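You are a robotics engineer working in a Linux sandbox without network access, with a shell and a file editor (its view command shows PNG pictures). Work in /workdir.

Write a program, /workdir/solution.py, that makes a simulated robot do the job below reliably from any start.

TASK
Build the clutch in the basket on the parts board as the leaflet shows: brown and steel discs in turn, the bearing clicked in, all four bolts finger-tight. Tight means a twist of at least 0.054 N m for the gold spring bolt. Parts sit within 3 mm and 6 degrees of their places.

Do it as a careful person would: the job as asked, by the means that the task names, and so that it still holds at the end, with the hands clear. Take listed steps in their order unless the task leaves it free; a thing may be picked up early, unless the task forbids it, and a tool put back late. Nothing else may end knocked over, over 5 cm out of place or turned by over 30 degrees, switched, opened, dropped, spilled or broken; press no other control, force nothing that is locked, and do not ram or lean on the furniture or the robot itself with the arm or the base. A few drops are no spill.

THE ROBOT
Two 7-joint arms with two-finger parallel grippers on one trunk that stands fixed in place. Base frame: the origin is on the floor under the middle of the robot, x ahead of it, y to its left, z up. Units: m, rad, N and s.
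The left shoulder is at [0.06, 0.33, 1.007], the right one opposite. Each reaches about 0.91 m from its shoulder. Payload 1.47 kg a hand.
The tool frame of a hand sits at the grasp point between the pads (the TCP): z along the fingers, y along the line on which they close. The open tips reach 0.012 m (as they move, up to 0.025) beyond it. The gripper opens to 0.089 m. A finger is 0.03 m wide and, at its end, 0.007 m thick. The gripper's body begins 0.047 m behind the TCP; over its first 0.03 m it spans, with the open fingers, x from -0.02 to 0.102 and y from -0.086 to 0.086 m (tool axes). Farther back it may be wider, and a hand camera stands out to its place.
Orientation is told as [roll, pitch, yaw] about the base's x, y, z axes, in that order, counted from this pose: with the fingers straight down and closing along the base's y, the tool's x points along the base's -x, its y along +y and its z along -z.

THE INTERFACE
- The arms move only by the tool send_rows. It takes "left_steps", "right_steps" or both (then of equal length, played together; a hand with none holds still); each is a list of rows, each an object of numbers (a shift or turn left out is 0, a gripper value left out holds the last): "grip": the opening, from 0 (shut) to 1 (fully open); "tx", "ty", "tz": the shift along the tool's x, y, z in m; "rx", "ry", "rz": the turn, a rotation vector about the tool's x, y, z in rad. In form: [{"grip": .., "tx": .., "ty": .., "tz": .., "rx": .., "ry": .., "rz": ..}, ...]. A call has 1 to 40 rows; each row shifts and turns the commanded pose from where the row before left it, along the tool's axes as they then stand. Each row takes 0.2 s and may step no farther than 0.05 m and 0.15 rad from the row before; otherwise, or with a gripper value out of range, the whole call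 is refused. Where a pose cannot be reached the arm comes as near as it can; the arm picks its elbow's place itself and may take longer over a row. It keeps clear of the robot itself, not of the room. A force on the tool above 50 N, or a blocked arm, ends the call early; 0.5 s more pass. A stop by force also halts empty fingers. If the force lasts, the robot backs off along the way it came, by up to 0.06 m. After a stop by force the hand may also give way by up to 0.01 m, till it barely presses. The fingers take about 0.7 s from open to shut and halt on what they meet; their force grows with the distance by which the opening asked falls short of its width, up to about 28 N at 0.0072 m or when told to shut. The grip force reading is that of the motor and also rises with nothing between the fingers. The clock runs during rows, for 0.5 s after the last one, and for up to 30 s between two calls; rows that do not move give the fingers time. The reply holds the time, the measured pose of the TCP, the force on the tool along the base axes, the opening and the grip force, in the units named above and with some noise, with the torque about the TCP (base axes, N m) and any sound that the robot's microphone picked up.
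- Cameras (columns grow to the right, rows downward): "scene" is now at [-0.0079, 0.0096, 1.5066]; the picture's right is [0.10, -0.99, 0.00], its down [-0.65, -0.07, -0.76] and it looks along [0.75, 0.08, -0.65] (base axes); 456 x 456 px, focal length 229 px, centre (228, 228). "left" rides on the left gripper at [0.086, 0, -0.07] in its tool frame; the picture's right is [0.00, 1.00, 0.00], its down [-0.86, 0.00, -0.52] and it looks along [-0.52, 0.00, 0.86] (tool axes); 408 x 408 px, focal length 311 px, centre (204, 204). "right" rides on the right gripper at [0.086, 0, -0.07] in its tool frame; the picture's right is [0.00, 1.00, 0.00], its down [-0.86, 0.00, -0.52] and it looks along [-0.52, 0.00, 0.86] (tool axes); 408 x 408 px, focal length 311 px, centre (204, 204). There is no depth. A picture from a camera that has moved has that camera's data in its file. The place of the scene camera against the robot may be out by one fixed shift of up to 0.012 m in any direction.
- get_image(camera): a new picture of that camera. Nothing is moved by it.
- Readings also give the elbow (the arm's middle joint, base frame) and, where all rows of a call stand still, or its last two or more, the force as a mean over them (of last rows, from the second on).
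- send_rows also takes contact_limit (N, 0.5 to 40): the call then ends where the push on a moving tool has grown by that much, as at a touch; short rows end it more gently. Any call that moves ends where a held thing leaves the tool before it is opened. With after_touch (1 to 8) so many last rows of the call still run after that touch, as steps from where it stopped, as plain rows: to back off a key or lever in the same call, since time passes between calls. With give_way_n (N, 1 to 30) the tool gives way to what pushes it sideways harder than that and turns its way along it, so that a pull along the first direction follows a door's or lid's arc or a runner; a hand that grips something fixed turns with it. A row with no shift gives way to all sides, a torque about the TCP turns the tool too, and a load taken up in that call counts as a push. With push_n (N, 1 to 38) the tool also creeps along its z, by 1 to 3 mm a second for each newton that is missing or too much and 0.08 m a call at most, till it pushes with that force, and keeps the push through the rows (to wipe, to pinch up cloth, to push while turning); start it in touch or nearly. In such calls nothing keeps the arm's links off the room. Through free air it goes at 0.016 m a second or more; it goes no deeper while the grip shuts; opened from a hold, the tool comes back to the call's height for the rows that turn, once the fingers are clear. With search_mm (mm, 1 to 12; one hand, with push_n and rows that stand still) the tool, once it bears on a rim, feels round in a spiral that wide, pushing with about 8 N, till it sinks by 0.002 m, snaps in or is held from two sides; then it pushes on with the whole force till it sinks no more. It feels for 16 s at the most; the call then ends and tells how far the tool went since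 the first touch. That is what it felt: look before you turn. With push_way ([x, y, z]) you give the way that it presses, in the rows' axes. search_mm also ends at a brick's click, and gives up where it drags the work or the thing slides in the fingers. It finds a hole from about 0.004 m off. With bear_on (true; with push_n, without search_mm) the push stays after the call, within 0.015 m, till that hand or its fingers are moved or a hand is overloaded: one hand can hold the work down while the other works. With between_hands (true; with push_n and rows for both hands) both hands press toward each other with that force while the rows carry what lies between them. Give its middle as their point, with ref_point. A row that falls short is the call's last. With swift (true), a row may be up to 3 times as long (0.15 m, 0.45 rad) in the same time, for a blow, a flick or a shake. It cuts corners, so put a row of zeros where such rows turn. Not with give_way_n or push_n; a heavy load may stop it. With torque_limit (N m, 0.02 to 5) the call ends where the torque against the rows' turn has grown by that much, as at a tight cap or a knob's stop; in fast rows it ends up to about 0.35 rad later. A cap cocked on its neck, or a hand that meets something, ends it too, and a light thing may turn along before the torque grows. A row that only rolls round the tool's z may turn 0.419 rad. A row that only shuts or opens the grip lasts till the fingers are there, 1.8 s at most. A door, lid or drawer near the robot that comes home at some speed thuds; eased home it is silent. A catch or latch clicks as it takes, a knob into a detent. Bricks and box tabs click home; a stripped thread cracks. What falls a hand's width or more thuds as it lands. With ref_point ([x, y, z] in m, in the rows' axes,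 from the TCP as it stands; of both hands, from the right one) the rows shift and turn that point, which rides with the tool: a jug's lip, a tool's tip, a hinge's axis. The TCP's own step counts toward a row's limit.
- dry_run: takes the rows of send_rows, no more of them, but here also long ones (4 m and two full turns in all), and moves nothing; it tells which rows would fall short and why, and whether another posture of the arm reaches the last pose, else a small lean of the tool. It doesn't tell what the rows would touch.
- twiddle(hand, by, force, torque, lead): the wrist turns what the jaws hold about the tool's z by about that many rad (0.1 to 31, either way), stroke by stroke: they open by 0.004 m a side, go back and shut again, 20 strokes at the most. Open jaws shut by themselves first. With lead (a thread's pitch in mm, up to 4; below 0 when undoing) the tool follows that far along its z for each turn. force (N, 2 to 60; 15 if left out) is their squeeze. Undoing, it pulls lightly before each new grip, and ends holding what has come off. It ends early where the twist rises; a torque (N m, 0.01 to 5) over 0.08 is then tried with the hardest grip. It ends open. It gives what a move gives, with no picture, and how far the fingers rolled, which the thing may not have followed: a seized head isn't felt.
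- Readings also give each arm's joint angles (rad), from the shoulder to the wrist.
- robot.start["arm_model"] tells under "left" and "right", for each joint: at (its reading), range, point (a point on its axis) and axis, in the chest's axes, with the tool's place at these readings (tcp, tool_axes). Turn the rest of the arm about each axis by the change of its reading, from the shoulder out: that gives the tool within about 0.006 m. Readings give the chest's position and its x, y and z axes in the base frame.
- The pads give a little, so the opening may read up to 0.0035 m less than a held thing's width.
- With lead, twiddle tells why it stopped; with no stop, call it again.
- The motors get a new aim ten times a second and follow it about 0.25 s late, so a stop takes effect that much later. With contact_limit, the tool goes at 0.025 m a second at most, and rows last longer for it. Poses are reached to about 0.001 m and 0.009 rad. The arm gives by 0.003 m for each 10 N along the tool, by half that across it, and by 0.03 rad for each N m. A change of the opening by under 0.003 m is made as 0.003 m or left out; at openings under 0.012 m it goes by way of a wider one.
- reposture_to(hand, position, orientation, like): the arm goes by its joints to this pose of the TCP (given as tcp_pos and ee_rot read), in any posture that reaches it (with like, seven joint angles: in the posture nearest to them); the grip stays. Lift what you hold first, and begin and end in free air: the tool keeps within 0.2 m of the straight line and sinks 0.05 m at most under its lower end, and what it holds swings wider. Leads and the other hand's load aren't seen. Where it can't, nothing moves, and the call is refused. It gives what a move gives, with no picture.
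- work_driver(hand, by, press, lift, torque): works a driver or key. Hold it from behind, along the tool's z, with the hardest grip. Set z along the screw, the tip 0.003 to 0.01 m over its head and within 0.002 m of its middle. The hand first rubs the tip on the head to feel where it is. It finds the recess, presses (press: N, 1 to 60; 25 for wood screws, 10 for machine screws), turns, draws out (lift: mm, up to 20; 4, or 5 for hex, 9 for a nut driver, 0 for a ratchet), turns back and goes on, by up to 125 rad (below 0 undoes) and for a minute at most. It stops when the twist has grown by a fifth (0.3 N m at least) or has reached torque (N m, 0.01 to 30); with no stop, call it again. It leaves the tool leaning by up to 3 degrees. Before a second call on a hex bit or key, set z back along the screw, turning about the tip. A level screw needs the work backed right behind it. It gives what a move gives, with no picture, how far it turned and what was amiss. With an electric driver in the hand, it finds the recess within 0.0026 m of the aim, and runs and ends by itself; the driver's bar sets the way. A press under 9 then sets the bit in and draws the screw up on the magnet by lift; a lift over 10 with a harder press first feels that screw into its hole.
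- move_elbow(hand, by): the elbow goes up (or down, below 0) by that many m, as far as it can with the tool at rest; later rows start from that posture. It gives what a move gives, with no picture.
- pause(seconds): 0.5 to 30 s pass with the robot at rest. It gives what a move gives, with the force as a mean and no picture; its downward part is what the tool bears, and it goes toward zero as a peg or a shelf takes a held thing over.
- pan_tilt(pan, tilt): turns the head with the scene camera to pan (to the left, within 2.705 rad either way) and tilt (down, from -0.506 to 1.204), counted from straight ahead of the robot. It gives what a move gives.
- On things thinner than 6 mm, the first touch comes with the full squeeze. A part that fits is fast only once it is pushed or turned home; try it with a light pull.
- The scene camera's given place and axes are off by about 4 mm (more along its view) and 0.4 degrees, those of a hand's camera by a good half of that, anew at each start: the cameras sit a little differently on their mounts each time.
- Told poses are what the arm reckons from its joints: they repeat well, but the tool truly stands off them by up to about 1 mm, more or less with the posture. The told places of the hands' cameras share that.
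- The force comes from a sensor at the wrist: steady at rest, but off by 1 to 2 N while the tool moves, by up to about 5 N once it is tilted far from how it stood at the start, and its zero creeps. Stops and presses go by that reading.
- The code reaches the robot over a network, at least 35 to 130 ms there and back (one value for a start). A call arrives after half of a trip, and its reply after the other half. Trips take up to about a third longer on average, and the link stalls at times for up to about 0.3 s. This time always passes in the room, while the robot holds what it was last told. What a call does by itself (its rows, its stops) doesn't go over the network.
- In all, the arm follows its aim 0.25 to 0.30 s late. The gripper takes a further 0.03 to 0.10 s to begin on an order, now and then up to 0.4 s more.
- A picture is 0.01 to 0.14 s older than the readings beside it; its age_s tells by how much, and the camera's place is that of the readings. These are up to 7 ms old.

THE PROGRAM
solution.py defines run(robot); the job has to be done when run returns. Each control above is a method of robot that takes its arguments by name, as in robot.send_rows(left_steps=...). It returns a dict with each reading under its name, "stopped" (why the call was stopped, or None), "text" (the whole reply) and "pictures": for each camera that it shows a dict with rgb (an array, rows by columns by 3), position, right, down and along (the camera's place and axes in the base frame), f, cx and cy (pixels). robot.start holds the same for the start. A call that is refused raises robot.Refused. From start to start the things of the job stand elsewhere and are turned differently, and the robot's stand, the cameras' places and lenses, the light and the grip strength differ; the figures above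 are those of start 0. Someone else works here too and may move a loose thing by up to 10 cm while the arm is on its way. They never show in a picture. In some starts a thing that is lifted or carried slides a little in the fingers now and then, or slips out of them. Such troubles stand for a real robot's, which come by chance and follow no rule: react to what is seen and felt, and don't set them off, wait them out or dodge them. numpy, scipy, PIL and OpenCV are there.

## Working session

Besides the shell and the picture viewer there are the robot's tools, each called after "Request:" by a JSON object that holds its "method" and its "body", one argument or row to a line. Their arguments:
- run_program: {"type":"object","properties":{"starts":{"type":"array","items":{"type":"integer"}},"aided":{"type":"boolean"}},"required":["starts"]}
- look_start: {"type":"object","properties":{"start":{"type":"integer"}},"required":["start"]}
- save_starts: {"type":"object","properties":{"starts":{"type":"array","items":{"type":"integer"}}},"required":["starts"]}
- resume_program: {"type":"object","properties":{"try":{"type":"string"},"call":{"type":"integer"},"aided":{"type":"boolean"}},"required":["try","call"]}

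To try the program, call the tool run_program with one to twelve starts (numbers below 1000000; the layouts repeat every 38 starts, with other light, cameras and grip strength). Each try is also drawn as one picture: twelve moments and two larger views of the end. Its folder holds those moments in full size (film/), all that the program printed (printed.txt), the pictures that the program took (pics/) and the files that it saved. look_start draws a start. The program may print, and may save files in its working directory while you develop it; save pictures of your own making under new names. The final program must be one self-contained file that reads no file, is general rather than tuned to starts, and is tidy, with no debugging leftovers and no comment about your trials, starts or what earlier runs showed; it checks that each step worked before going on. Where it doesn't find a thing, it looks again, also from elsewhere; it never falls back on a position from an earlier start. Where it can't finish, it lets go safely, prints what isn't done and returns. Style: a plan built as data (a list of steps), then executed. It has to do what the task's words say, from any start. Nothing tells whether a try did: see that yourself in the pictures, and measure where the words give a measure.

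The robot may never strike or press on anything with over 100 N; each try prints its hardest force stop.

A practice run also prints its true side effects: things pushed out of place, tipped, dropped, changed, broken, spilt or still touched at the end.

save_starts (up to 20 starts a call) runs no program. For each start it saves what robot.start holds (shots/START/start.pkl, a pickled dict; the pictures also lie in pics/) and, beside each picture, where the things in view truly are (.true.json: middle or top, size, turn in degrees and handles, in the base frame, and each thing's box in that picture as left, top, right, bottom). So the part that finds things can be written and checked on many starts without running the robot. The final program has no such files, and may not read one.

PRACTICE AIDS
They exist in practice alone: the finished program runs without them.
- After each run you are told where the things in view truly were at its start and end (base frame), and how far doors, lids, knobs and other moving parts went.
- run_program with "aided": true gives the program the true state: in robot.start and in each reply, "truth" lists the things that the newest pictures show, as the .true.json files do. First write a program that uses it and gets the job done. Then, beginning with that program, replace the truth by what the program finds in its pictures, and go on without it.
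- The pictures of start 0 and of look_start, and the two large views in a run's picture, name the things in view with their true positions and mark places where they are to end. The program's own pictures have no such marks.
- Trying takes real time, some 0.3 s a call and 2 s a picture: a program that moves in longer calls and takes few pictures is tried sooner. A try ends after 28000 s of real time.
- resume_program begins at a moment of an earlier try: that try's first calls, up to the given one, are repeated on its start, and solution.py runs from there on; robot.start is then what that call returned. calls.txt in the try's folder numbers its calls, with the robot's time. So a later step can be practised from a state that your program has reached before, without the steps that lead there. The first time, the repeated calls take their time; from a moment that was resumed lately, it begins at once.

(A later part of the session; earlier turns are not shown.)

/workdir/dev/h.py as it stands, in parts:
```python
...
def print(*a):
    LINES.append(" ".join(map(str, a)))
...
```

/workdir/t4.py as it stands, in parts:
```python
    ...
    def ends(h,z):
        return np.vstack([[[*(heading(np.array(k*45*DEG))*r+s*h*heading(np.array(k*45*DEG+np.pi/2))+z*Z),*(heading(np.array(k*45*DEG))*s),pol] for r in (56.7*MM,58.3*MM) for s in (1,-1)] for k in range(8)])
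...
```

Request:
{"method": "run_program", "body": {
  "starts": [3050,3045,3047,3071,3049,3056,3064,3040,3053,3061,3068,3075]
}}

```text
start 3050: the program ran to its end; ended at 2110 s after 964 calls; force stops 0; side effects: none; picture: runs/051_start3050/film.png
truly, at the start (base frame, m): brown friction disc middle [0.254, 0.534, 0.81], turned -45.0 degrees; steel clutch disc middle [0.356, 0.636, 0.805], turned -45.0 degrees; brown friction disc middle [0.279, 0.559, 0.81], turned -45.0 degrees; steel clutch disc middle [0.381, 0.661, 0.805], turned -45.0 degrees; brown friction disc middle [0.305, 0.585, 0.81], turned -45.0 degrees; steel clutch disc middle [0.407, 0.687, 0.805], turned -45.0 degrees; brown friction disc middle [0.33, 0.61, 0.81], turned -45.0 degrees; four-cup pressure plate middle [0.654, 0.385, 0.765], turned -45.0 degrees; red clutch spring middle [0.56, 0.607, 0.749], turned -41.0 degrees; red clutch spring middle [0.701, 0.311, 0.766], turned 9.0 degrees; red clutch spring middle [0.408, 0.306, 0.754], turned 86.0 degrees; red clutch spring middle [0.712, 0.227, 0.766], turned 45.0 degrees; black lifter pin middle [0.804, 0.32, 0.761], turned 72.0 degrees; gold spring bolt middle [0.681, 0.473, 0.751], turned -163.0 degrees; gold spring bolt middle [0.631, 0.244, 0.763], turned 140.0 degrees; gold spring bolt middle [0.465, 0.253, 0.751], turned 162.0 degrees
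truly, at the end (base frame, m): brown friction disc middle [0.483, 0.471, 0.789], turned 89.0 degrees; brown friction disc middle [0.483, 0.471, 0.784], turned 89.0 degrees; steel clutch disc middle [0.484, 0.471, 0.786], turned 30.0 degrees; four-cup pressure plate middle [0.484, 0.47, 0.791], turned -137.0 degrees; red clutch spring middle [0.51, 0.469, 0.794], turned -5.0 degrees; red clutch spring middle [0.457, 0.472, 0.794], turned 36.0 degrees; red clutch spring middle [0.483, 0.443, 0.794], turned 175.0 degrees; red clutch spring middle [0.485, 0.498, 0.794], turned 150.0 degrees; black lifter pin middle [0.484, 0.47, 0.808], turned 72.0 degrees; gold spring bolt middle [0.483, 0.443, 0.808], turned 15.0 degrees; gold spring bolt middle [0.484, 0.497, 0.808], turned 136.0 degrees; gold spring bolt middle [0.511, 0.469, 0.808], turned -168.0 degrees; gold spring bolt middle [0.457, 0.471, 0.808], turned -5.0 degrees; blue release bearing middle [0.484, 0.47, 0.802], turned -87.0 degrees

start 3045: the program ran to its end; ended at 2179 s after 969 calls; force stops 0; side effects: none; picture: runs/051_start3045/film.png
truly, at the start (base frame, m): brown friction disc middle [0.507, 0.198, 0.81], turned -90.0 degrees; steel clutch disc middle [0.651, 0.198, 0.805], turned -90.0 degrees; brown friction disc middle [0.543, 0.198, 0.81], turned -90.0 degrees; steel clutch disc middle [0.687, 0.198, 0.805], turned -90.0 degrees; brown friction disc middle [0.579, 0.198, 0.81], turned -90.0 degrees; steel clutch disc middle [0.723, 0.198, 0.805], turned -90.0 degrees; brown friction disc middle [0.615, 0.198, 0.81], turned -90.0 degrees; four-cup pressure plate middle [0.671, -0.178, 0.765], turned 89.0 degrees; red clutch spring middle [0.5, -0.119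, 0.766], turned -177.0 degrees; red clutch spring middle [0.783, -0.079, 0.749], turned 92.0 degrees; red clutch spring middle [0.512, -0.025, 0.766], turned -165.0 degrees; red clutch spring middle [0.712, -0.383, 0.754], turned 58.0 degrees; black lifter pin middle [0.522, -0.354, 0.761], turned 88.0 degrees; gold spring bolt middle [0.574, -0.256, 0.763], turned -96.0 degrees; gold spring bolt middle [0.77, -0.26, 0.751], turned 36.0 degrees; gold spring bolt middle [0.47, -0.22, 0.751], turned 51.0 degrees
truly, at the end (base frame, m): four-cup pressure plate middle [0.625, -0.011, 0.791], turned 90.0 degrees; gold spring bolt middle [0.606, 0.008, 0.808], turned -88.0 degrees

start 3047: the program ran to its end; ended at 2490 s after 1122 calls; force stops 0; side effects: none; picture: runs/051_start3047/film.png
truly, at the start (base frame, m): brown friction disc middle [0.607, 0.298, 0.81], turned -90.0 degrees; steel clutch disc middle [0.751, 0.298, 0.805], turned -90.0 degrees; brown friction disc middle [0.643, 0.298, 0.81], turned -90.0 degrees; steel clutch disc middle [0.787, 0.298, 0.805], turned -90.0 degrees; brown friction disc middle [0.679, 0.298, 0.81], turned -90.0 degrees; steel clutch disc middle [0.823, 0.298, 0.805], turned -90.0 degrees; brown friction disc middle [0.715, 0.298, 0.81], turned -90.0 degrees; four-cup pressure plate middle [0.785, -0.09, 0.765], turned -90.0 degrees; red clutch spring middle [0.604, -0.082, 0.766], turned -169.0 degrees; red clutch spring middle [0.576, -0.042, 0.766], turned -98.0 degrees; red clutch spring middle [0.878, -0.216, 0.754], turned -43.0 degrees; black lifter pin middle [0.655, -0.241, 0.761], turned -143.0 degrees; gold spring bolt middle [0.663, -0.016, 0.763], turned 77.0 degrees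; gold spring bolt middle [0.73, -0.178, 0.763], turned -138.0 degrees; gold spring bolt middle [0.733, -0.281, 0.751], turned -174.0 degrees; blue release bearing middle [0.699, -0.238, 0.756], turned -87.0 degrees
truly, at the end (base frame, m): brown friction disc middle [0.724, 0.09, 0.789], turned -1.0 degrees; brown friction disc middle [0.724, 0.09, 0.784], turned -1.0 degrees; four-cup pressure plate middle [0.724, 0.091, 0.791], turned -90.0 degrees; red clutch spring middle [0.705, 0.072, 0.794], turned -142.0 degrees; red clutch spring middle [0.743, 0.072, 0.794], turned -115.0 degrees; red clutch spring middle [0.743, 0.109, 0.794], turned 41.0 degrees; red clutch spring middle [0.705, 0.11, 0.794], turned -76.0 degrees; black lifter pin middle [0.724, 0.091, 0.808], turned 124.0 degrees; gold spring bolt middle [0.743, 0.071, 0.808], turned 106.0 degrees; gold spring bolt middle [0.743, 0.109, 0.808], turned 137.0 degrees; gold spring bolt middle [0.705, 0.071, 0.808], turned 106.0 degrees; gold spring bolt middle [0.705, 0.11, 0.808], turned -136.0 degrees; blue release bearing middle [0.724, 0.091, 0.802], turned -158.0 degrees
pressure plate: the pressure plate doesn't go in
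pressure plate: the right arm was stopped: the held thing left the tool
bearing: the fingers missed the bearing

start 3071: the program ran to its end; ended at 2100 s after 948 calls; force stops 0; side effects: none; picture: runs/051_start3071/film.png
truly, at the start (base frame, m): brown friction disc middle [0.457, 0.248, 0.81], turned -90.0 degrees; steel clutch disc middle [0.601, 0.248, 0.805], turned -90.0 degrees; brown friction disc middle [0.493, 0.248, 0.81], turned -90.0 degrees; steel clutch disc middle [0.637, 0.248, 0.805], turned -90.0 degrees; brown friction disc middle [0.529, 0.248, 0.81], turned -90.0 degrees; steel clutch disc middle [0.673, 0.248, 0.805], turned -90.0 degrees; brown friction disc middle [0.565, 0.248, 0.81], turned -90.0 degrees; four-cup pressure plate middle [0.626, -0.098, 0.765], turned 84.0 degrees; red clutch spring middle [0.716, -0.221, 0.754], turned 79.0 degrees; red clutch spring middle [0.444, -0.166, 0.766], turned -92.0 degrees; red clutch spring middle [0.53, -0.073, 0.766], turned 79.0 degrees; red clutch spring middle [0.536, -0.27, 0.766], turned 85.0 degrees; black lifter pin middle [0.534, -0.302, 0.761], turned 69.0 degrees; gold spring bolt middle [0.719, 0.063, 0.751], turned 137.0 degrees; gold spring bolt middle [0.409, 0.018, 0.751], turned 97.0 degrees; gold spring bolt middle [0.463, 0.034, 0.763], turned 25.0 degrees
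truly, at the end (base frame, m): four-cup pressure plate middle [0.576, 0.041, 0.791], turned 0.0 degrees; black lifter pin middle [0.576, 0.041, 0.808], turned 159.0 degrees

start 3049: the program ran to its end; ended at 2030 s after 914 calls; force stops 0; side effects: none; picture: runs/051_start3049/film.png
truly, at the start (base frame, m): brown friction disc middle [0.457, 0.248, 0.81], turned -90.0 degrees; steel clutch disc middle [0.601, 0.248, 0.805], turned -90.0 degrees; brown friction disc middle [0.493, 0.248, 0.81], turned -90.0 degrees; steel clutch disc middle [0.637, 0.248, 0.805], turned -90.0 degrees; brown friction disc middle [0.529, 0.248, 0.81], turned -90.0 degrees; steel clutch disc middle [0.673, 0.248, 0.805], turned -90.0 degrees; brown friction disc middle [0.565, 0.248, 0.81], turned -90.0 degrees; four-cup pressure plate middle [0.635, -0.14, 0.765], turned -90.0 degrees; red clutch spring middle [0.678, 0.098, 0.766], turned -169.0 degrees; red clutch spring middle [0.599, -0.055, 0.766], turned 133.0 degrees; red clutch spring middle [0.672, 0.047, 0.766], turned -155.0 degrees; red clutch spring middle [0.693, -0.296, 0.766], turned 32.0 degrees; black lifter pin middle [0.647, -0.296, 0.761], turned 10.0 degrees; gold spring bolt middle [0.699, -0.02, 0.763], turned -126.0 degrees; gold spring bolt middle [0.396, 0.043, 0.751], turned -63.0 degrees; gold spring bolt middle [0.441, 0.064, 0.763], turned -123.0 degrees
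truly, at the end (base frame, m): four-cup pressure plate middle [0.575, 0.041, 0.791], turned -180.0 degrees; gold spring bolt middle [0.594, 0.021, 0.808], turned -31.0 degrees
brown disc 3: the left arm was stopped: the held thing left the tool

start 3056: the program ran to its end; ended at 2085 s after 959 calls; force stops 0; side effects: none; picture: runs/051_start3056/film.png
truly, at the start (base frame, m): brown friction disc middle [0.457, 0.248, 0.81], turned -90.0 degrees; steel clutch disc middle [0.601, 0.248, 0.805], turned -90.0 degrees; brown friction disc middle [0.493, 0.248, 0.81], turned -90.0 degrees; steel clutch disc middle [0.637, 0.248, 0.805], turned -90.0 degrees; brown friction disc middle [0.529, 0.248, 0.81], turned -90.0 degrees; steel clutch disc middle [0.673, 0.248, 0.805], turned -90.0 degrees; brown friction disc middle [0.565, 0.248, 0.81], turned -90.0 degrees; four-cup pressure plate middle [0.635, -0.14, 0.765], turned -90.0 degrees; red clutch spring middle [0.745, -0.233, 0.754], turned -104.0 degrees; red clutch spring middle [0.442, -0.136, 0.766], turned 25.0 degrees; red clutch spring middle [0.501, -0.072, 0.766], turned 43.0 degrees; red clutch spring middle [0.402, -0.317, 0.754], turned 146.0 degrees; black lifter pin middle [0.578, -0.348, 0.749], turned 24.0 degrees; gold spring bolt middle [0.43, -0.199, 0.763], turned -109.0 degrees; gold spring bolt middle [0.588, -0.233, 0.763], turned -71.0 degrees; gold spring bolt middle [0.637, -0.248, 0.763], turned -70.0 degrees
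truly, at the end (base frame, m): brown friction disc middle [0.574, 0.041, 0.789], turned 45.0 degrees; brown friction disc middle [0.574, 0.041, 0.78], turned 135.0 degrees; four-cup pressure plate middle [0.574, 0.041, 0.791], turned -180.0 degrees; red clutch spring middle [0.593, 0.06, 0.794], turned -103.0 degrees; red clutch spring middle [0.555, 0.06, 0.794], turned 25.0 degrees; red clutch spring middle [0.593, 0.021, 0.794], turned 165.0 degrees; red clutch spring middle [0.555, 0.022, 0.794], turned -170.0 degrees; black lifter pin middle [0.574, 0.041, 0.808], turned 77.0 degrees; gold spring bolt middle [0.555, 0.021, 0.808], turned 147.0 degrees; gold spring bolt middle [0.555, 0.06, 0.808], turned -91.0 degrees; gold spring bolt middle [0.593, 0.021, 0.808], turned -62.0 degrees; gold spring bolt middle [0.593, 0.06, 0.808], turned -52.0 degrees; blue release bearing middle [0.574, 0.041, 0.802], turned -138.0 degrees
brown disc 2: the basket isn't where it was

start 3064: the program ran to its end; ended at 2265 s after 1082 calls; force stops 0; side effects: none; picture: runs/051_start3064/film.png
truly, at the start (base frame, m): brown friction disc middle [0.507, 0.398, 0.81], turned -90.0 degrees; steel clutch disc middle [0.651, 0.398, 0.805], turned -90.0 degrees; brown friction disc middle [0.543, 0.398, 0.81], turned -90.0 degrees; steel clutch disc middle [0.687, 0.398, 0.805], turned -90.0 degrees; brown friction disc middle [0.579, 0.398, 0.81], turned -90.0 degrees; steel clutch disc middle [0.723, 0.398, 0.805], turned -90.0 degrees; brown friction disc middle [0.615, 0.398, 0.81], turned -90.0 degrees; four-cup pressure plate middle [0.672, -0.008, 0.765], turned 87.0 degrees; red clutch spring middle [0.56, 0.076, 0.766], turned -172.0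 degrees; red clutch spring middle [0.452, -0.059, 0.749], turned 89.0 degrees; red clutch spring middle [0.59, -0.052, 0.766], turned -90.0 degrees; red clutch spring middle [0.653, -0.177, 0.754], turned 48.0 degrees; black lifter pin middle [0.797, -0.137, 0.749], turned 170.0 degrees; gold spring bolt middle [0.453, 0.144, 0.751], turned -93.0 degrees; gold spring bolt middle [0.466, 0.22, 0.751], turned 98.0 degrees; gold spring bolt middle [0.516, 0.097, 0.763], turned -33.0 degrees
truly, at the end (base frame, m): brown friction disc middle [0.624, 0.189, 0.789], turned 136.0 degrees; brown friction disc middle [0.624, 0.188, 0.784], turned 0.0 degrees; brown friction disc middle [0.624, 0.189, 0.78], turned 136.0 degrees; four-cup pressure plate middle [0.625, 0.188, 0.791], turned 0.0 degrees; red clutch spring middle [0.606, 0.169, 0.794], turned 69.0 degrees; red clutch spring middle [0.643, 0.169, 0.794], turned 29.0 degrees; red clutch spring middle [0.606, 0.207, 0.794], turned -150.0 degrees; red clutch spring middle [0.644, 0.208, 0.794], turned 139.0 degrees; black lifter pin middle [0.625, 0.188, 0.808], turned -18.0 degrees; gold spring bolt middle [0.643, 0.17, 0.808], turned 167.0 degrees; gold spring bolt middle [0.605, 0.169, 0.808], turned 106.0 degrees; gold spring bolt middle [0.643, 0.208, 0.808], turned -149.0 degrees; gold spring bolt middle [0.605, 0.208, 0.808], turned 72.0 degrees; blue release bearing middle [0.625, 0.188, 0.802], turned 6.0 degrees
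bearing: the bearing doesn't go in

start 3040: the program ran to its end; ended at 2232 s after 987 calls; force stops 0; side effects: none; picture: runs/051_start3040/film.png
truly, at the start (base frame, m): brown friction disc middle [0.557, 0.348, 0.81], turned -90.0 degrees; steel clutch disc middle [0.701, 0.348, 0.805], turned -90.0 degrees; brown friction disc middle [0.593, 0.348, 0.81], turned -90.0 degrees; steel clutch disc middle [0.737, 0.348, 0.805], turned -90.0 degrees; brown friction disc middle [0.629, 0.348, 0.81], turned -90.0 degrees; steel clutch disc middle [0.773, 0.348, 0.805], turned -90.0 degrees; brown friction disc middle [0.665, 0.348, 0.81], turned -90.0 degrees; four-cup pressure plate middle [0.75, 0.005, 0.765], turned -3.0 degrees; red clutch spring middle [0.527, 0.176, 0.766], turned -165.0 degrees; red clutch spring middle [0.608, -0.2, 0.766], turned -4.0 degrees; clutch parts board middle [0.665, 0.11, 0.758], turned -90.0 degrees; clutch basket with hub middle [0.675, 0.14, 0.782], turned -90.0 degrees
truly, at the end (base frame, m): brown friction disc middle [0.675, 0.14, 0.789], turned 0.0 degrees; brown friction disc middle [0.676, 0.14, 0.784], turned 0.0 degrees; steel clutch disc middle [0.676, 0.14, 0.786], turned 171.0 degrees; four-cup pressure plate middle [0.675, 0.139, 0.791], turned 0.0 degrees; red clutch spring middle [0.656, 0.12, 0.794], turned -61.0 degrees; red clutch spring middle [0.694, 0.12, 0.794], turned 127.0 degrees; red clutch spring middle [0.656, 0.159, 0.794], turned 125.0 degrees; red clutch spring middle [0.694, 0.159, 0.794], turned 86.0 degrees; black lifter pin middle [0.675, 0.14, 0.808], turned -175.0 degrees; gold spring bolt middle [0.694, 0.121, 0.808], turned 53.0 degrees; gold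 spring bolt middle [0.694, 0.159, 0.808], turned 67.0 degrees; gold spring bolt middle [0.656, 0.121, 0.808], turned -37.0 degrees; gold spring bolt middle [0.656, 0.159, 0.808], turned -104.0 degrees; blue release bearing middle [0.675, 0.139, 0.802], turned 165.0 degrees
finding the parts: the right arm finds no free way
finding the parts: the right arm finds no free way

start 3053: the program ran to its end; ended at 2108 s after 971 calls; force stops 0; side effects: none; picture: runs/051_start3053/film.png
truly, at the start (base frame, m): brown friction disc middle [0.457, 0.348, 0.81], turned -90.0 degrees; steel clutch disc middle [0.601, 0.348, 0.805], turned -90.0 degrees; brown friction disc middle [0.493, 0.348, 0.81], turned -90.0 degrees; steel clutch disc middle [0.637, 0.348, 0.805], turned -90.0 degrees; brown friction disc middle [0.529, 0.348, 0.81], turned -90.0 degrees; steel clutch disc middle [0.673, 0.348, 0.805], turned -90.0 degrees; brown friction disc middle [0.565, 0.348, 0.81], turned -90.0 degrees; four-cup pressure plate middle [0.653, -0.022, 0.765], turned 73.0 degrees; red clutch spring middle [0.587, -0.133, 0.766], turned -151.0 degrees; red clutch spring middle [0.396, 0.065, 0.754], turned 90.0 degrees; red clutch spring middle [0.463, 0.091, 0.766], turned 49.0 degrees; red clutch spring middle [0.723, -0.187, 0.754], turned 54.0 degrees; black lifter pin middle [0.499, -0.234, 0.75], turned -171.0 degrees; gold spring bolt middle [0.409, 0.14, 0.751], turned -35.0 degrees; gold spring bolt middle [0.719, -0.122, 0.751], turned 133.0 degrees; gold spring bolt middle [0.483, 0.038, 0.762], turned 157.0 degrees
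truly, at the end (base frame, m): four-cup pressure plate middle [0.576, 0.141, 0.791], turned 90.0 degrees; gold spring bolt middle [0.556, 0.159, 0.808], turned 165.0 degrees
steel disc 3: the left arm was stopped: the held thing left the tool

start 3061: the program ran to its end; ended at 2139 s after 975 calls; force stops 0; side effects: none; picture: runs/051_start3061/film.png
truly, at the start (base frame, m): brown friction disc middle [0.457, 0.298, 0.81], turned -90.0 degrees; steel clutch disc middle [0.601, 0.298, 0.805], turned -90.0 degrees; brown friction disc middle [0.493, 0.298, 0.81], turned -90.0 degrees; steel clutch disc middle [0.637, 0.298, 0.805], turned -90.0 degrees; brown friction disc middle [0.529, 0.298, 0.81], turned -90.0 degrees; steel clutch disc middle [0.673, 0.298, 0.805], turned -90.0 degrees; brown friction disc middle [0.565, 0.298, 0.81], turned -90.0 degrees; four-cup pressure plate middle [0.635, -0.09, 0.765], turned -90.0 degrees; red clutch spring middle [0.699, -0.01, 0.766], turned 125.0 degrees; red clutch spring middle [0.745, -0.185, 0.754], turned 43.0 degrees; red clutch spring middle [0.437, -0.012, 0.766], turned -15.0 degrees; red clutch spring middle [0.618, -0.249, 0.766], turned -9.0 degrees; black lifter pin middle [0.725, -0.195, 0.747], turned 86.0 degrees; gold spring bolt middle [0.47, 0.104, 0.763], turned -92.0 degrees; gold spring bolt middle [0.529, -0.193, 0.763], turned 2.0 degrees; gold spring bolt middle [0.402, -0.133, 0.751], turned -59.0 degrees
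truly, at the end (base frame, m): brown friction disc middle [0.575, 0.09, 0.789], turned 44.0 degrees; brown friction disc middle [0.575, 0.09, 0.78], turned 179.0 degrees; brown friction disc middle [0.575, 0.09, 0.775], turned 180.0 degrees; four-cup pressure plate middle [0.575, 0.091, 0.791], turned -91.0 degrees; black lifter pin middle [0.576, 0.09, 0.808], turned 168.0 degrees
lifter pin: the fingers missed the lifter pin

start 3068: the program ran to its end; ended at 2240 s after 1064 calls; force stops 0; side effects: none; picture: runs/051_start3068/film.png
truly, at the start (base frame, m): brown friction disc middle [0.507, 0.298, 0.81], turned -90.0 degrees; steel clutch disc middle [0.651, 0.298, 0.805], turned -90.0 degrees; brown friction disc middle [0.543, 0.298, 0.81], turned -90.0 degrees; steel clutch disc middle [0.687, 0.298, 0.805], turned -90.0 degrees; brown friction disc middle [0.579, 0.298, 0.81], turned -90.0 degrees; steel clutch disc middle [0.723, 0.298, 0.805], turned -90.0 degrees; brown friction disc middle [0.615, 0.298, 0.81], turned -90.0 degrees; four-cup pressure plate middle [0.687, -0.122, 0.765], turned -143.0 degrees; red clutch spring middle [0.532, 0.06, 0.766], turned -115.0 degrees; red clutch spring middle [0.449, 0.077, 0.754], turned -39.0 degrees; red clutch spring middle [0.454, -0.021, 0.754], turned -21.0 degrees; red clutch spring middle [0.727, -0.271, 0.754], turned -61.0 degrees; black lifter pin middle [0.554, -0.237, 0.761], turned -110.0 degrees; gold spring bolt middle [0.573, -0.183, 0.763], turned 43.0 degrees; gold spring bolt middle [0.527, 0.019, 0.763], turned -11.0 degrees; gold spring bolt middle [0.736, -0.002, 0.763], turned -165.0 degrees
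truly, at the end (base frame, m): four-cup pressure plate middle [0.624, 0.09, 0.791], turned 90.0 degrees; black lifter pin middle [0.624, 0.09, 0.808], turned -35.0 degrees; gold spring bolt middle [0.605, 0.109, 0.808], turned -12.0 degrees; gold spring bolt middle [0.643, 0.071, 0.808], turned 66.0 degrees
bearing: the bearing doesn't go in

start 3075: the program ran to its end; ended at 2258 s after 999 calls; force stops 0; side effects: none; picture: runs/051_start3075/film.png
truly, at the start (base frame, m): brown friction disc middle [0.457, 0.248, 0.81], turned -90.0 degrees; steel clutch disc middle [0.601, 0.248, 0.805], turned -90.0 degrees; brown friction disc middle [0.493, 0.248, 0.81], turned -90.0 degrees; steel clutch disc middle [0.637, 0.248, 0.805], turned -90.0 degrees; brown friction disc middle [0.529, 0.248, 0.81], turned -90.0 degrees; steel clutch disc middle [0.673, 0.248, 0.805], turned -90.0 degrees; brown friction disc middle [0.565, 0.248, 0.81], turned -90.0 degrees; four-cup pressure plate middle [0.635, -0.14, 0.765], turned -90.0 degrees; red clutch spring middle [0.416, 0.124, 0.754], turned -123.0 degrees; red clutch spring middle [0.452, 0.093, 0.766], turned 105.0 degrees; red clutch spring middle [0.396, -0.042, 0.754], turned 124.0 degrees; red clutch spring middle [0.496, -0.328, 0.754], turned 121.0 degrees; black lifter pin middle [0.549, -0.29, 0.761], turned -43.0 degrees; gold spring bolt middle [0.693, -0.041, 0.763], turned -148.0 degrees; gold spring bolt middle [0.721, -0.13, 0.751], turned 106.0 degrees; gold spring bolt middle [0.544, -0.056, 0.763], turned 83.0 degrees
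truly, at the end (base frame, m): four-cup pressure plate middle [0.575, 0.04, 0.791], turned -180.0 degrees; black lifter pin middle [0.576, 0.04, 0.808], turned -27.0 degrees
bearing: the right arm was stopped: the held thing left the tool
```

```bash
cd /workdir; ls runs/051_start3045; ls runs/051_start3045/film; ls runs/051_start3045/pics | tail -4; tail -5 runs/051_start3045/calls.txt; cat runs/051_start3040/printed.txt; head -30 runs/051_start3040/calls.txt | cut -c1-220
```

```text
calls.txt
film
film.png
pics
printed.txt
solution.py
00_0s.png
01_53s.png
02_100s.png
03_186s.png
04_300s.png
05_463s.png
06_683s.png
07_842s.png
08_1047s.png
09_1399s.png
10_1808s.png
11_2179s.png
979_right.json
979_right.png
999_right.json
999_right.png
965 2168.7 s send_rows
966 2169.6 s send_rows
967 2176.8 s send_rows
968 2177.9 s pause
969 2178.7 s send_rows
finding the parts: the right arm finds no free way
finding the parts: the right arm finds no free way
1 0.1 s get_image
2 2.2 s send_rows
3 5.1 s reposture_to
4 6.3 s send_rows
5 7.4 s pause
6 7.4 s get_image
7 10.3 s send_rows
8 11.3 s pause
9 11.4 s get_image
10 14.4 s send_rows
11 15.5 s pause
12 15.6 s get_image
13 18.8 s send_rows
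14 19.9 s pause
15 19.9 s get_image
16 23.1 s send_rows
17 24.2 s pause
18 24.3 s get_image
19 33.8 s send_rows
20 35.4 s send_rows
21 36.9 s send_rows
22 37.7 s send_rows
23 37.8 s get_image
24 39.9 s send_rows
25 40.7 s send_rows
26 40.8 s get_image
27 48.6 s send_rows
28 55.1 s send_rows
29 56.2 s pause
30 56.2 s get_image
```

View /workdir/runs/051_start3045/film.png

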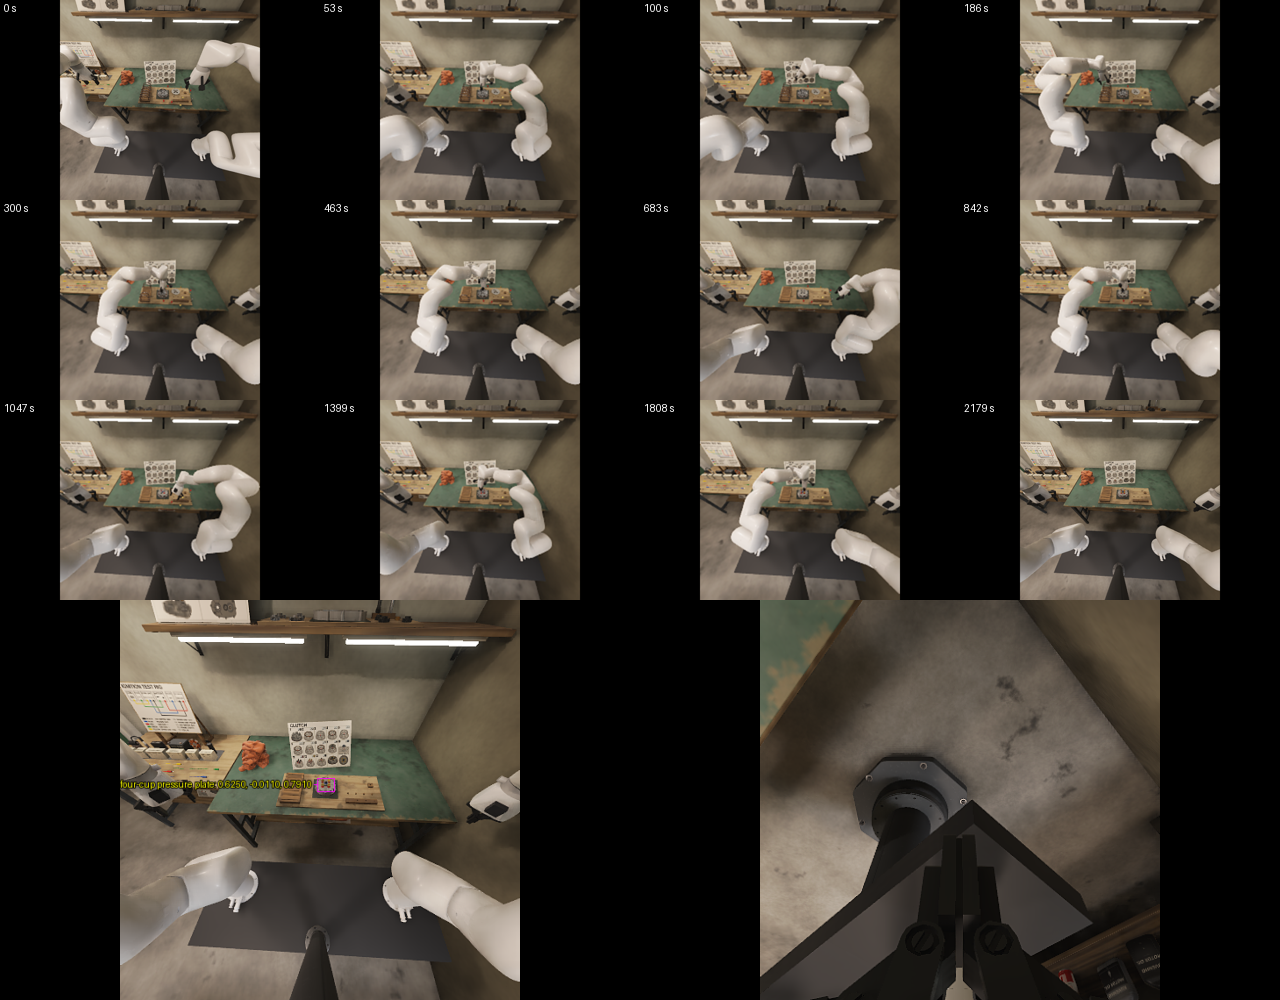

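```bash
cd /workdir && python - <<'EOF'
import glob,os,json
import numpy as np, cv2
for d in sorted(glob.glob('runs/051_*')):
    fs=sorted(glob.glob(d+'/pics/*.png'),key=lambda f:int(os.path.basename(f).split('_')[0]))
    print(d,len(fs),[os.path.basename(f) for f in fs[-5:]], open(d+'/calls.txt').read().strip().split('\n')[-1], open(d+'/calls.txt').read().count('get_image'))
print(open(fs[-1][:-4]+'.json').read())
EOF
sed -n '/def get_bearings/,/def fit_disc/p' solution.py | head -80; sed -n '/    def travel/,/^    def [a-z_]*(self.*$/p' solution.py | head -5; grep -n "no free way" solution.py
```

```text
runs/051_start3040 134 ['1007_right.png', '1013_right.png', '1017_right.png', '1029_right.png', '1046_left.png'] 987 2231.7 s send_rows 131
runs/051_start3045 127 ['999_right.png', '1002_right.png', '1006_right.png', '1018_right.png', '1028_right.png'] 969 2178.7 s send_rows 124
runs/051_start3047 137 ['1150_right.png', '1153_right.png', '1157_right.png', '1169_right.png', '1185_left.png'] 1122 2490.0 s send_rows 134
runs/051_start3049 122 ['940_right.png', '943_right.png', '947_right.png', '959_right.png', '969_right.png'] 914 2030.2 s pause 119
runs/051_start3050 122 ['992_left.png', '996_left.png', '1000_left.png', '1012_left.png', '1022_left.png'] 964 2109.7 s send_rows 119
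runs/051_start3053 130 ['998_right.png', '1001_right.png', '1005_right.png', '1017_right.png', '1027_right.png'] 971 2108.4 s send_rows 127
runs/051_start3056 126 ['980_right.png', '987_left.png', '991_left.png', '1001_left.png', '1014_left.png'] 959 2084.7 s send_rows 123
runs/051_start3061 125 ['998_left.png', '1006_right.png', '1010_right.png', '1021_right.png', '1032_right.png'] 975 2138.8 s send_rows 122
runs/051_start3064 131 ['1110_left.png', '1113_left.png', '1117_left.png', '1130_left.png', '1140_left.png'] 1082 2265.2 s send_rows 128
runs/051_start3068 127 ['1096_right.png', '1100_right.png', '1104_right.png', '1115_right.png', '1125_right.png'] 1064 2239.9 s send_rows 124
runs/051_start3071 123 ['969_left.png', '976_right.png', '980_right.png', '991_right.png', '1005_right.png'] 948 2100.1 s send_rows 120
runs/051_start3075 135 ['1018_left.png', '1027_right.png', '1031_right.png', '1043_right.png', '1057_right.png'] 999 2257.5 s send_rows 132
{"position": [0.6344, 0.0998, 0.9652], "right": [0.7057, -0.7085, 0.0019], "down": [-0.6065, -0.6028, 0.5185], "along": [-0.3662, -0.3671, -0.8551], "f": 311.3, "cx": 204.0, "cy": 204.0, "age_s": 0.039}
    def get_bearings(self, _):
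        """Finds board, leaflet and parts, and calibrates the hands' cameras."""
        self.find_board()
        shots = [shot for arm in self.both for shot in self.calibrate(arm)]
        self.arms = [arm for arm in self.both if any(shot.arm is arm for shot in shots)]
        if not self.arms:
            raise Setback("no arm reaches the basket")
        self.find_leaflet(shots)
        views = self.tour(SURVEY)
        self.find_leaflet(shots + views)
        self.note_parts(views)

    def find_leaflet(self, shots):
        board = self.bench.board
        where, match = match_pattern(shots, paleness, leaflet_pattern, (board @ shift(0.2, 0, TABLE_TOP))[:3, 3], 0.09,
                                     yaw_of(board) + ticks(24 * DEG, 2 * DEG), 5 * MM)
        if match > 0.6:
            papers = [cv2.GaussianBlur(paper_map(shot), None, 1.0)[..., None] * (0.5, 0) for shot in shots]
            sightings = [Sighting(shot, LEAFLET_OUTLINE, where, None, paper) for shot, paper in zip(shots, papers)]
            where = scan(sightings, where, 0.04, 5 * DEG, 3 * MM, LEAFLET_HALF)
            self.bench.leaflet = fit_edges(sightings, where, (4, 4, 0, 0, 0, 1.5), (5, 3, 2))[0]

    def tour(self, views):
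        """Pictures of points of the board, as far as the arms reach."""
        shots = []
        for x, y, distance, elevation in views:
            with contextlib.suppress(Setback):
                shots.append(self.look((self.bench.board @ shift(x, y))[:3, 3], distance, elevation))
        return shots

    def note_parts(self, shots):
        """Notes where the pictures show small parts."""
        bench = self.bench
        bench.loose = [part for part in bench.loose if part.kind not in SMALL_PARTS]
        for kind, count in SMALL_PARTS.items():
            missing = count - sum(part.kind is kind for part in bench.fitted)
            for rank, (likelihood, middle) in enumerate(spot_parts(shots, kind, bench)):
                if missing and (rank < missing + 1 or likelihood > 0.2):
                    bench.loose.append(Part(kind, pose(middle - kind.length / 2 * Z)))

    def find(self, kind):
        """A loose part of this kind, with its pose measured from close by."""
        if kind is PLATE:
            return self.find_plate()
        for views in None, SURVEY, SEARCH:
            if views:
                self.note_parts(self.tour(views))
            for part in [part for part in self.bench.loose if part.kind is kind]:
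                with contextlib.suppress(Setback):
                    if part.misses < 2 and self.inspect(part):
                        return part
                self.bench.loose.remove(part)
        on_assembly = Part(kind, self.bench.basket @ shift(z=WALL_TOP))
        if not self.inspect(on_assembly):
            raise Setback(f"no {kind.name} is to be seen")
        self.bench.loose.insert(0, on_assembly)
        return on_assembly

    def inspect(self, part):
        """Works out from two close pictures how a part lies; False if they don't show it.

        A bearing that both show edge on is looked at once more, as its face tells which way up it is.
        """
        shots, edge_on = [self.look(part.middle, 0.17, 55).without_fitted(part.kind)], None
        for elevation in 38, 60:
            shots.append(self.look(part.middle, 0.17, elevation, shots, [shots[0].arm], edge_on).without_fitted(part.kind))
            for pair in [[earlier, shots[-1]] for earlier in shots[:-1]]:
                study = Study(part.kind, pair, self.bench.heights(without=part))
                where = study.any_pose(part.middle)
                if study.agrees(where):
                    part.pose, part.shots = where, pair
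                    if part.kind is not BEARING or len(shots) > 2 or max(abs(shot.facing(where)) for shot in pair) > 0.45:
                        return True
                    edge_on = where[:3, 2]
        return False

    def find_plate(self):
        bench = self.bench
        plate = next((part for part in bench.loose if part.kind is PLATE), Part(PLATE, bench.board @ shift(0.06, -0.18)))
        bench.loose = [plate] + [part for part in bench.loose if part.kind is not PLATE]
    def travel(self, goal, angles=None, width=None):
        """Goes over all that is in the way to a tool pose, arriving in about the given posture."""
        if width is not None:
            self.travel(goal, angles)
            if abs(self.width - width) > MM:
658:        raise Setback(f"the {self.side} arm finds no free way")
```

```bash
cd /workdir && cat > dev/ends.py <<'EOF'
"""Mosaic of the last close-up of the assembly in each try of a run: python dev/ends.py 051"""
import glob,os,json,sys
import numpy as np, cv2
run=sys.argv[1]
tiles=[]
for d in sorted(glob.glob(f'runs/{run}_*')):
    fs=sorted(glob.glob(d+'/pics/*.png'),key=lambda f:int(os.path.basename(f).split('_')[0]))
    im=cv2.imread(fs[-1])
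    im=np.uint8(np.clip(im.astype(float)*110/max(im.mean(),1),0,255))
    im=cv2.resize(im[54:354,54:354],(420,420),interpolation=cv2.INTER_CUBIC)
    cv2.putText(im,d.split('start')[1],(5,20),0,0.7,(0,255,255),2)
    tiles.append(im)
while len(tiles)%4: tiles.append(np.zeros_like(tiles[0]))
cv2.imwrite('v/ends.png',np.vstack([np.hstack(tiles[i:i+4]) for i in range(0,len(tiles),4)]))
EOF
python dev/ends.py 051; sed -n 556,722p solution.py
```

```text
        self.aim = poses[-1]
        return None

    def is_at(self, goal):
        error = inverse(goal) @ self.tool
        return norm(error[:3, 3]) < 1.3 * MM and norm(rotation_vector(error)) < 0.7 * DEG

    def move(self, *path, step=0.04):
        """Moves through free air to the last pose of a path."""
        for _ in range(3):
            stopped = self.play(path, step)
            if stopped and (LEFT_THE_TOOL not in stopped or len(path) > 3):
                raise self.halted(stopped)
            if not self.is_at(path[-1]):
                self.call("pause", seconds=0.5)
            if self.is_at(path[-1]):
                return
            self.aim, path = self.tool, path[-1:]
        if norm((self.tool - path[-1])[:3, 3]) > 3 * MM:
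            self.chain.blocked.append(path[-1])
            raise Setback(f"the {self.side} arm fell short of its goal")

    def settle(self, goal, step=0.04):
        """Moves to a pose, and then takes out what the arm is off by when it is at rest."""
        self.move(goal, step=step)
        self.call("pause", seconds=0.5)
        self.aim = self.tool
        self.move(goal)

    def rise(self, height, step=0.04):
        self.move(self.lifted(self.aim, self.angles, height)[0][-1], step=step)

    def reaches(self, goal):
        """Whether the straight way to a pose is within reach."""
        postures, miss = self.chain.follow(self.angles, between(self.aim, goal, 0.02))
        return miss < MM and postures[:, 3].min() > 0.5

    def feel(self, goal, force=3.0):
        """Moves gently to a pose; True if the hand touched something on the way."""
        stopped = self.play([goal], 2.5 * MM, contact_limit=force)
        if stopped and "as much as was asked" not in stopped:
            raise self.halted(stopped)
        return bool(stopped)

    def is_clear(self, path, room):
        """Whether hand and load keep off everything along a path, or no nearer than at its ends."""
        path = np.array(path)
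        for berth in 6, 0:
            gaps = room.hand_gap(path, self.width, berth)
            if self.load:
                rims = self.load.kind.rims(96).reshape(-1, 3)
                gaps = np.minimum(gaps, room.gap(carry(path @ self.load.pose, rims), berth).min(1))
            if gaps.min() < min(10 * MM, max(0, gaps[0]), max(0, gaps[-1])) - 0.5 * MM and (berth == 0 or min(gaps[0], gaps[-1]) > 0):
                return False
        return True

    def lifted(self, tool, angles, height):
        """The way up from a pose, drawn toward the shoulder where the reach would not do."""
        inward = unit((self.chain.shoulder - tool[:3, 3]) * (1, 1, 0))
        for draw in (0.0, 0.3, 0.7):
            way = between(tool, moved(tool, height * (Z + draw * inward)), 0.02)
            postures, miss = self.chain.follow(angles, way)
            if miss < MM and postures[-1, 3] > min(0.5 if height < 0.025 else 0.6, angles[3] - 0.02):
                break
        return way, postures[-1]

    def travel(self, goal, angles=None, width=None):
        """Goes over all that is in the way to a tool pose, arriving in about the given posture."""
        if width is not None:
            self.travel(goal, angles)
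            if abs(self.width - width) > MM:
                self.grip(width)
            return
        room = self.bench.heights()
        if angles is None:
            (angles,), (strain,) = self.chain.solve(goal[None], room)
            if np.isinf(strain):
                raise Setback(f"the {self.side} arm can't reach where it has to go")
        origin = self.aim, self.angles
        for height in (0.0, 0.02, 0.04, 0.07, 0.10, 0.14, 0.19):
            up, start = self.lifted(*origin, height)
            down, end = self.lifted(goal, angles, height)
            line = np.linspace(start, end, int(np.abs(end - start).max() / 0.04) + 2)
            joints, _, tools = self.chain.forward(line)
            across = [up[-1], *tools[1:-1], down[-1]]
            if not self.is_clear(across, room) or room.arm_gap(joints).min() < 0:
                continue
            across = spaced(across)
            postures, miss = self.chain.follow(start, across)
            strain, planned = self.chain.strain(postures, room), self.chain.strain(line, room)
            workable = miss < MM and strain.max() < planned.max() + 1.5
            if workable and strain[-1] < planned[-1] + 0.5:
                return self.move(*[up[-1]] * (height > 0), *across, *[goal] * (height > 0))
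            if height >= 0.07:
                self.move(up[-1])
                if self.repose(down[-1], end):
                    return self.move(goal)
                if np.abs(end - start).max() > 1.5 and self.repose(tools[len(line) // 2], line[len(line) // 2]):
                    return self.travel(goal, angles)
                if workable:
                    return self.move(*across, goal)
        self.chain.blocked.append(goal)
        raise Setback(f"the {self.side} arm finds no free way")

    def repose(self, goal, angles):
        """Goes to a tool pose by the joints, into the given posture; False if the robot won't."""
        orientation = Rotation.from_matrix(goal[:3, :3] @ HAND_DOWN).as_euler("xyz")
        try:
            stopped = self.call("reposture_to", hand=self.side, position=goal[:3, 3].tolist(),
                                orientation=orientation.tolist(), like=angles.tolist())["stopped"]
        except Refusal:
            return False
        self.aim = self.tool if stopped else goal
        if stopped:
            raise self.halted(stopped)
        return True

    def park(self):
        """Takes the hand out of the other arm's way."""
        inward = np.arange(0, 70, 10) * DEG
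        ways = yaw_of(self.bench.board) + np.sign(self.chain.shoulder[1]) * (45 * DEG - inward)
        spots = np.array([pose(self.chain.shoulder + 0.32 * heading(way), HAND_DOWN) @ spin(Z, np.pi - way) for way in ways])
        _, spot, angles = self.best_of(spots, 5 * inward)
        if norm((self.tool - spot)[:3, 3]) > 0.1:
            self.travel(spot, angles)

    def best_of(self, tools, costs, checked=True):
        """Of several tool poses, the free one that is easiest to go to: cost, pose and posture."""
        room = self.bench.heights()
        angles, strain = self.chain.solve(tools, room)
        costs = costs + strain + 0.25 * norm(angles - self.angles)
        if checked:
            costs[room.hand_gap(tools, FULL_OPENING, 6) < 12 * MM] = np.inf
        return costs.min(), tools[costs.argmin()], angles[costs.argmin()]

    def view_of(self, target, distance, elevation, unlike=(), normal=None):
        """The easiest way to look at a point, from another side than the given camera places.

        A flat thing with the given normal is not looked at edge on.
        """
        azimuth, slope = np.array(list(itertools.product(np.arange(0, 360, 20), (15, 0, -12, -25)))).T * DEG
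        ahead, pitch = heading(azimuth), (elevation + slope)[:, None]
        along, down = ahead * np.cos(pitch) - Z * np.sin(pitch), ahead * np.sin(pitch) + Z * np.cos(pitch)
        tools = np.array([aligned(target - distance * a, a, d) for a, d in zip(along, down)]) @ inverse(CAMERA_ON_TOOL)
        costs = (slope / (14 * DEG)) ** 2
        sight = target - 6 * MM * Z - along[:, None] * np.arange(25, 150, 3)[:, None] * MM
        costs += 6 * (self.bench.heights().gap(sight, 4).min(1) < 0)
        for eye in unlike:
            costs += 12 * np.maximum(0, along @ unit(target - eye) - 0.7)
        if normal is not None:
            costs += 8 * ramp(np.abs(along @ normal), 0.7, 0.2)
        return self.best_of(tools, costs)

    def shoot(self):
        self.call("pause", seconds=0.5)
        self.aim = self.tool
        picture = self.robot.get_image(camera=self.side)["pictures"][self.side]
        self.offsets.append((self.tool @ CAMERA_ON_TOOL)[:3, 3] - picture["position"])
        return Shot({**picture, "position": picture["position"] + np.mean(self.offsets, 0)}, self)


def spaced(path, step=0.036, turn=0.13):
    """Thins out a dense path (without its first pose) to about one pose for each row."""
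    kept = [path[0]]
    for last, this in zip(path, path[1:]):
        change = inverse(kept[-1]) @ this
        if (norm(change[:3, 3]) > step or norm(rotation_vector(change)) > turn) and last is not kept[-1]:
```

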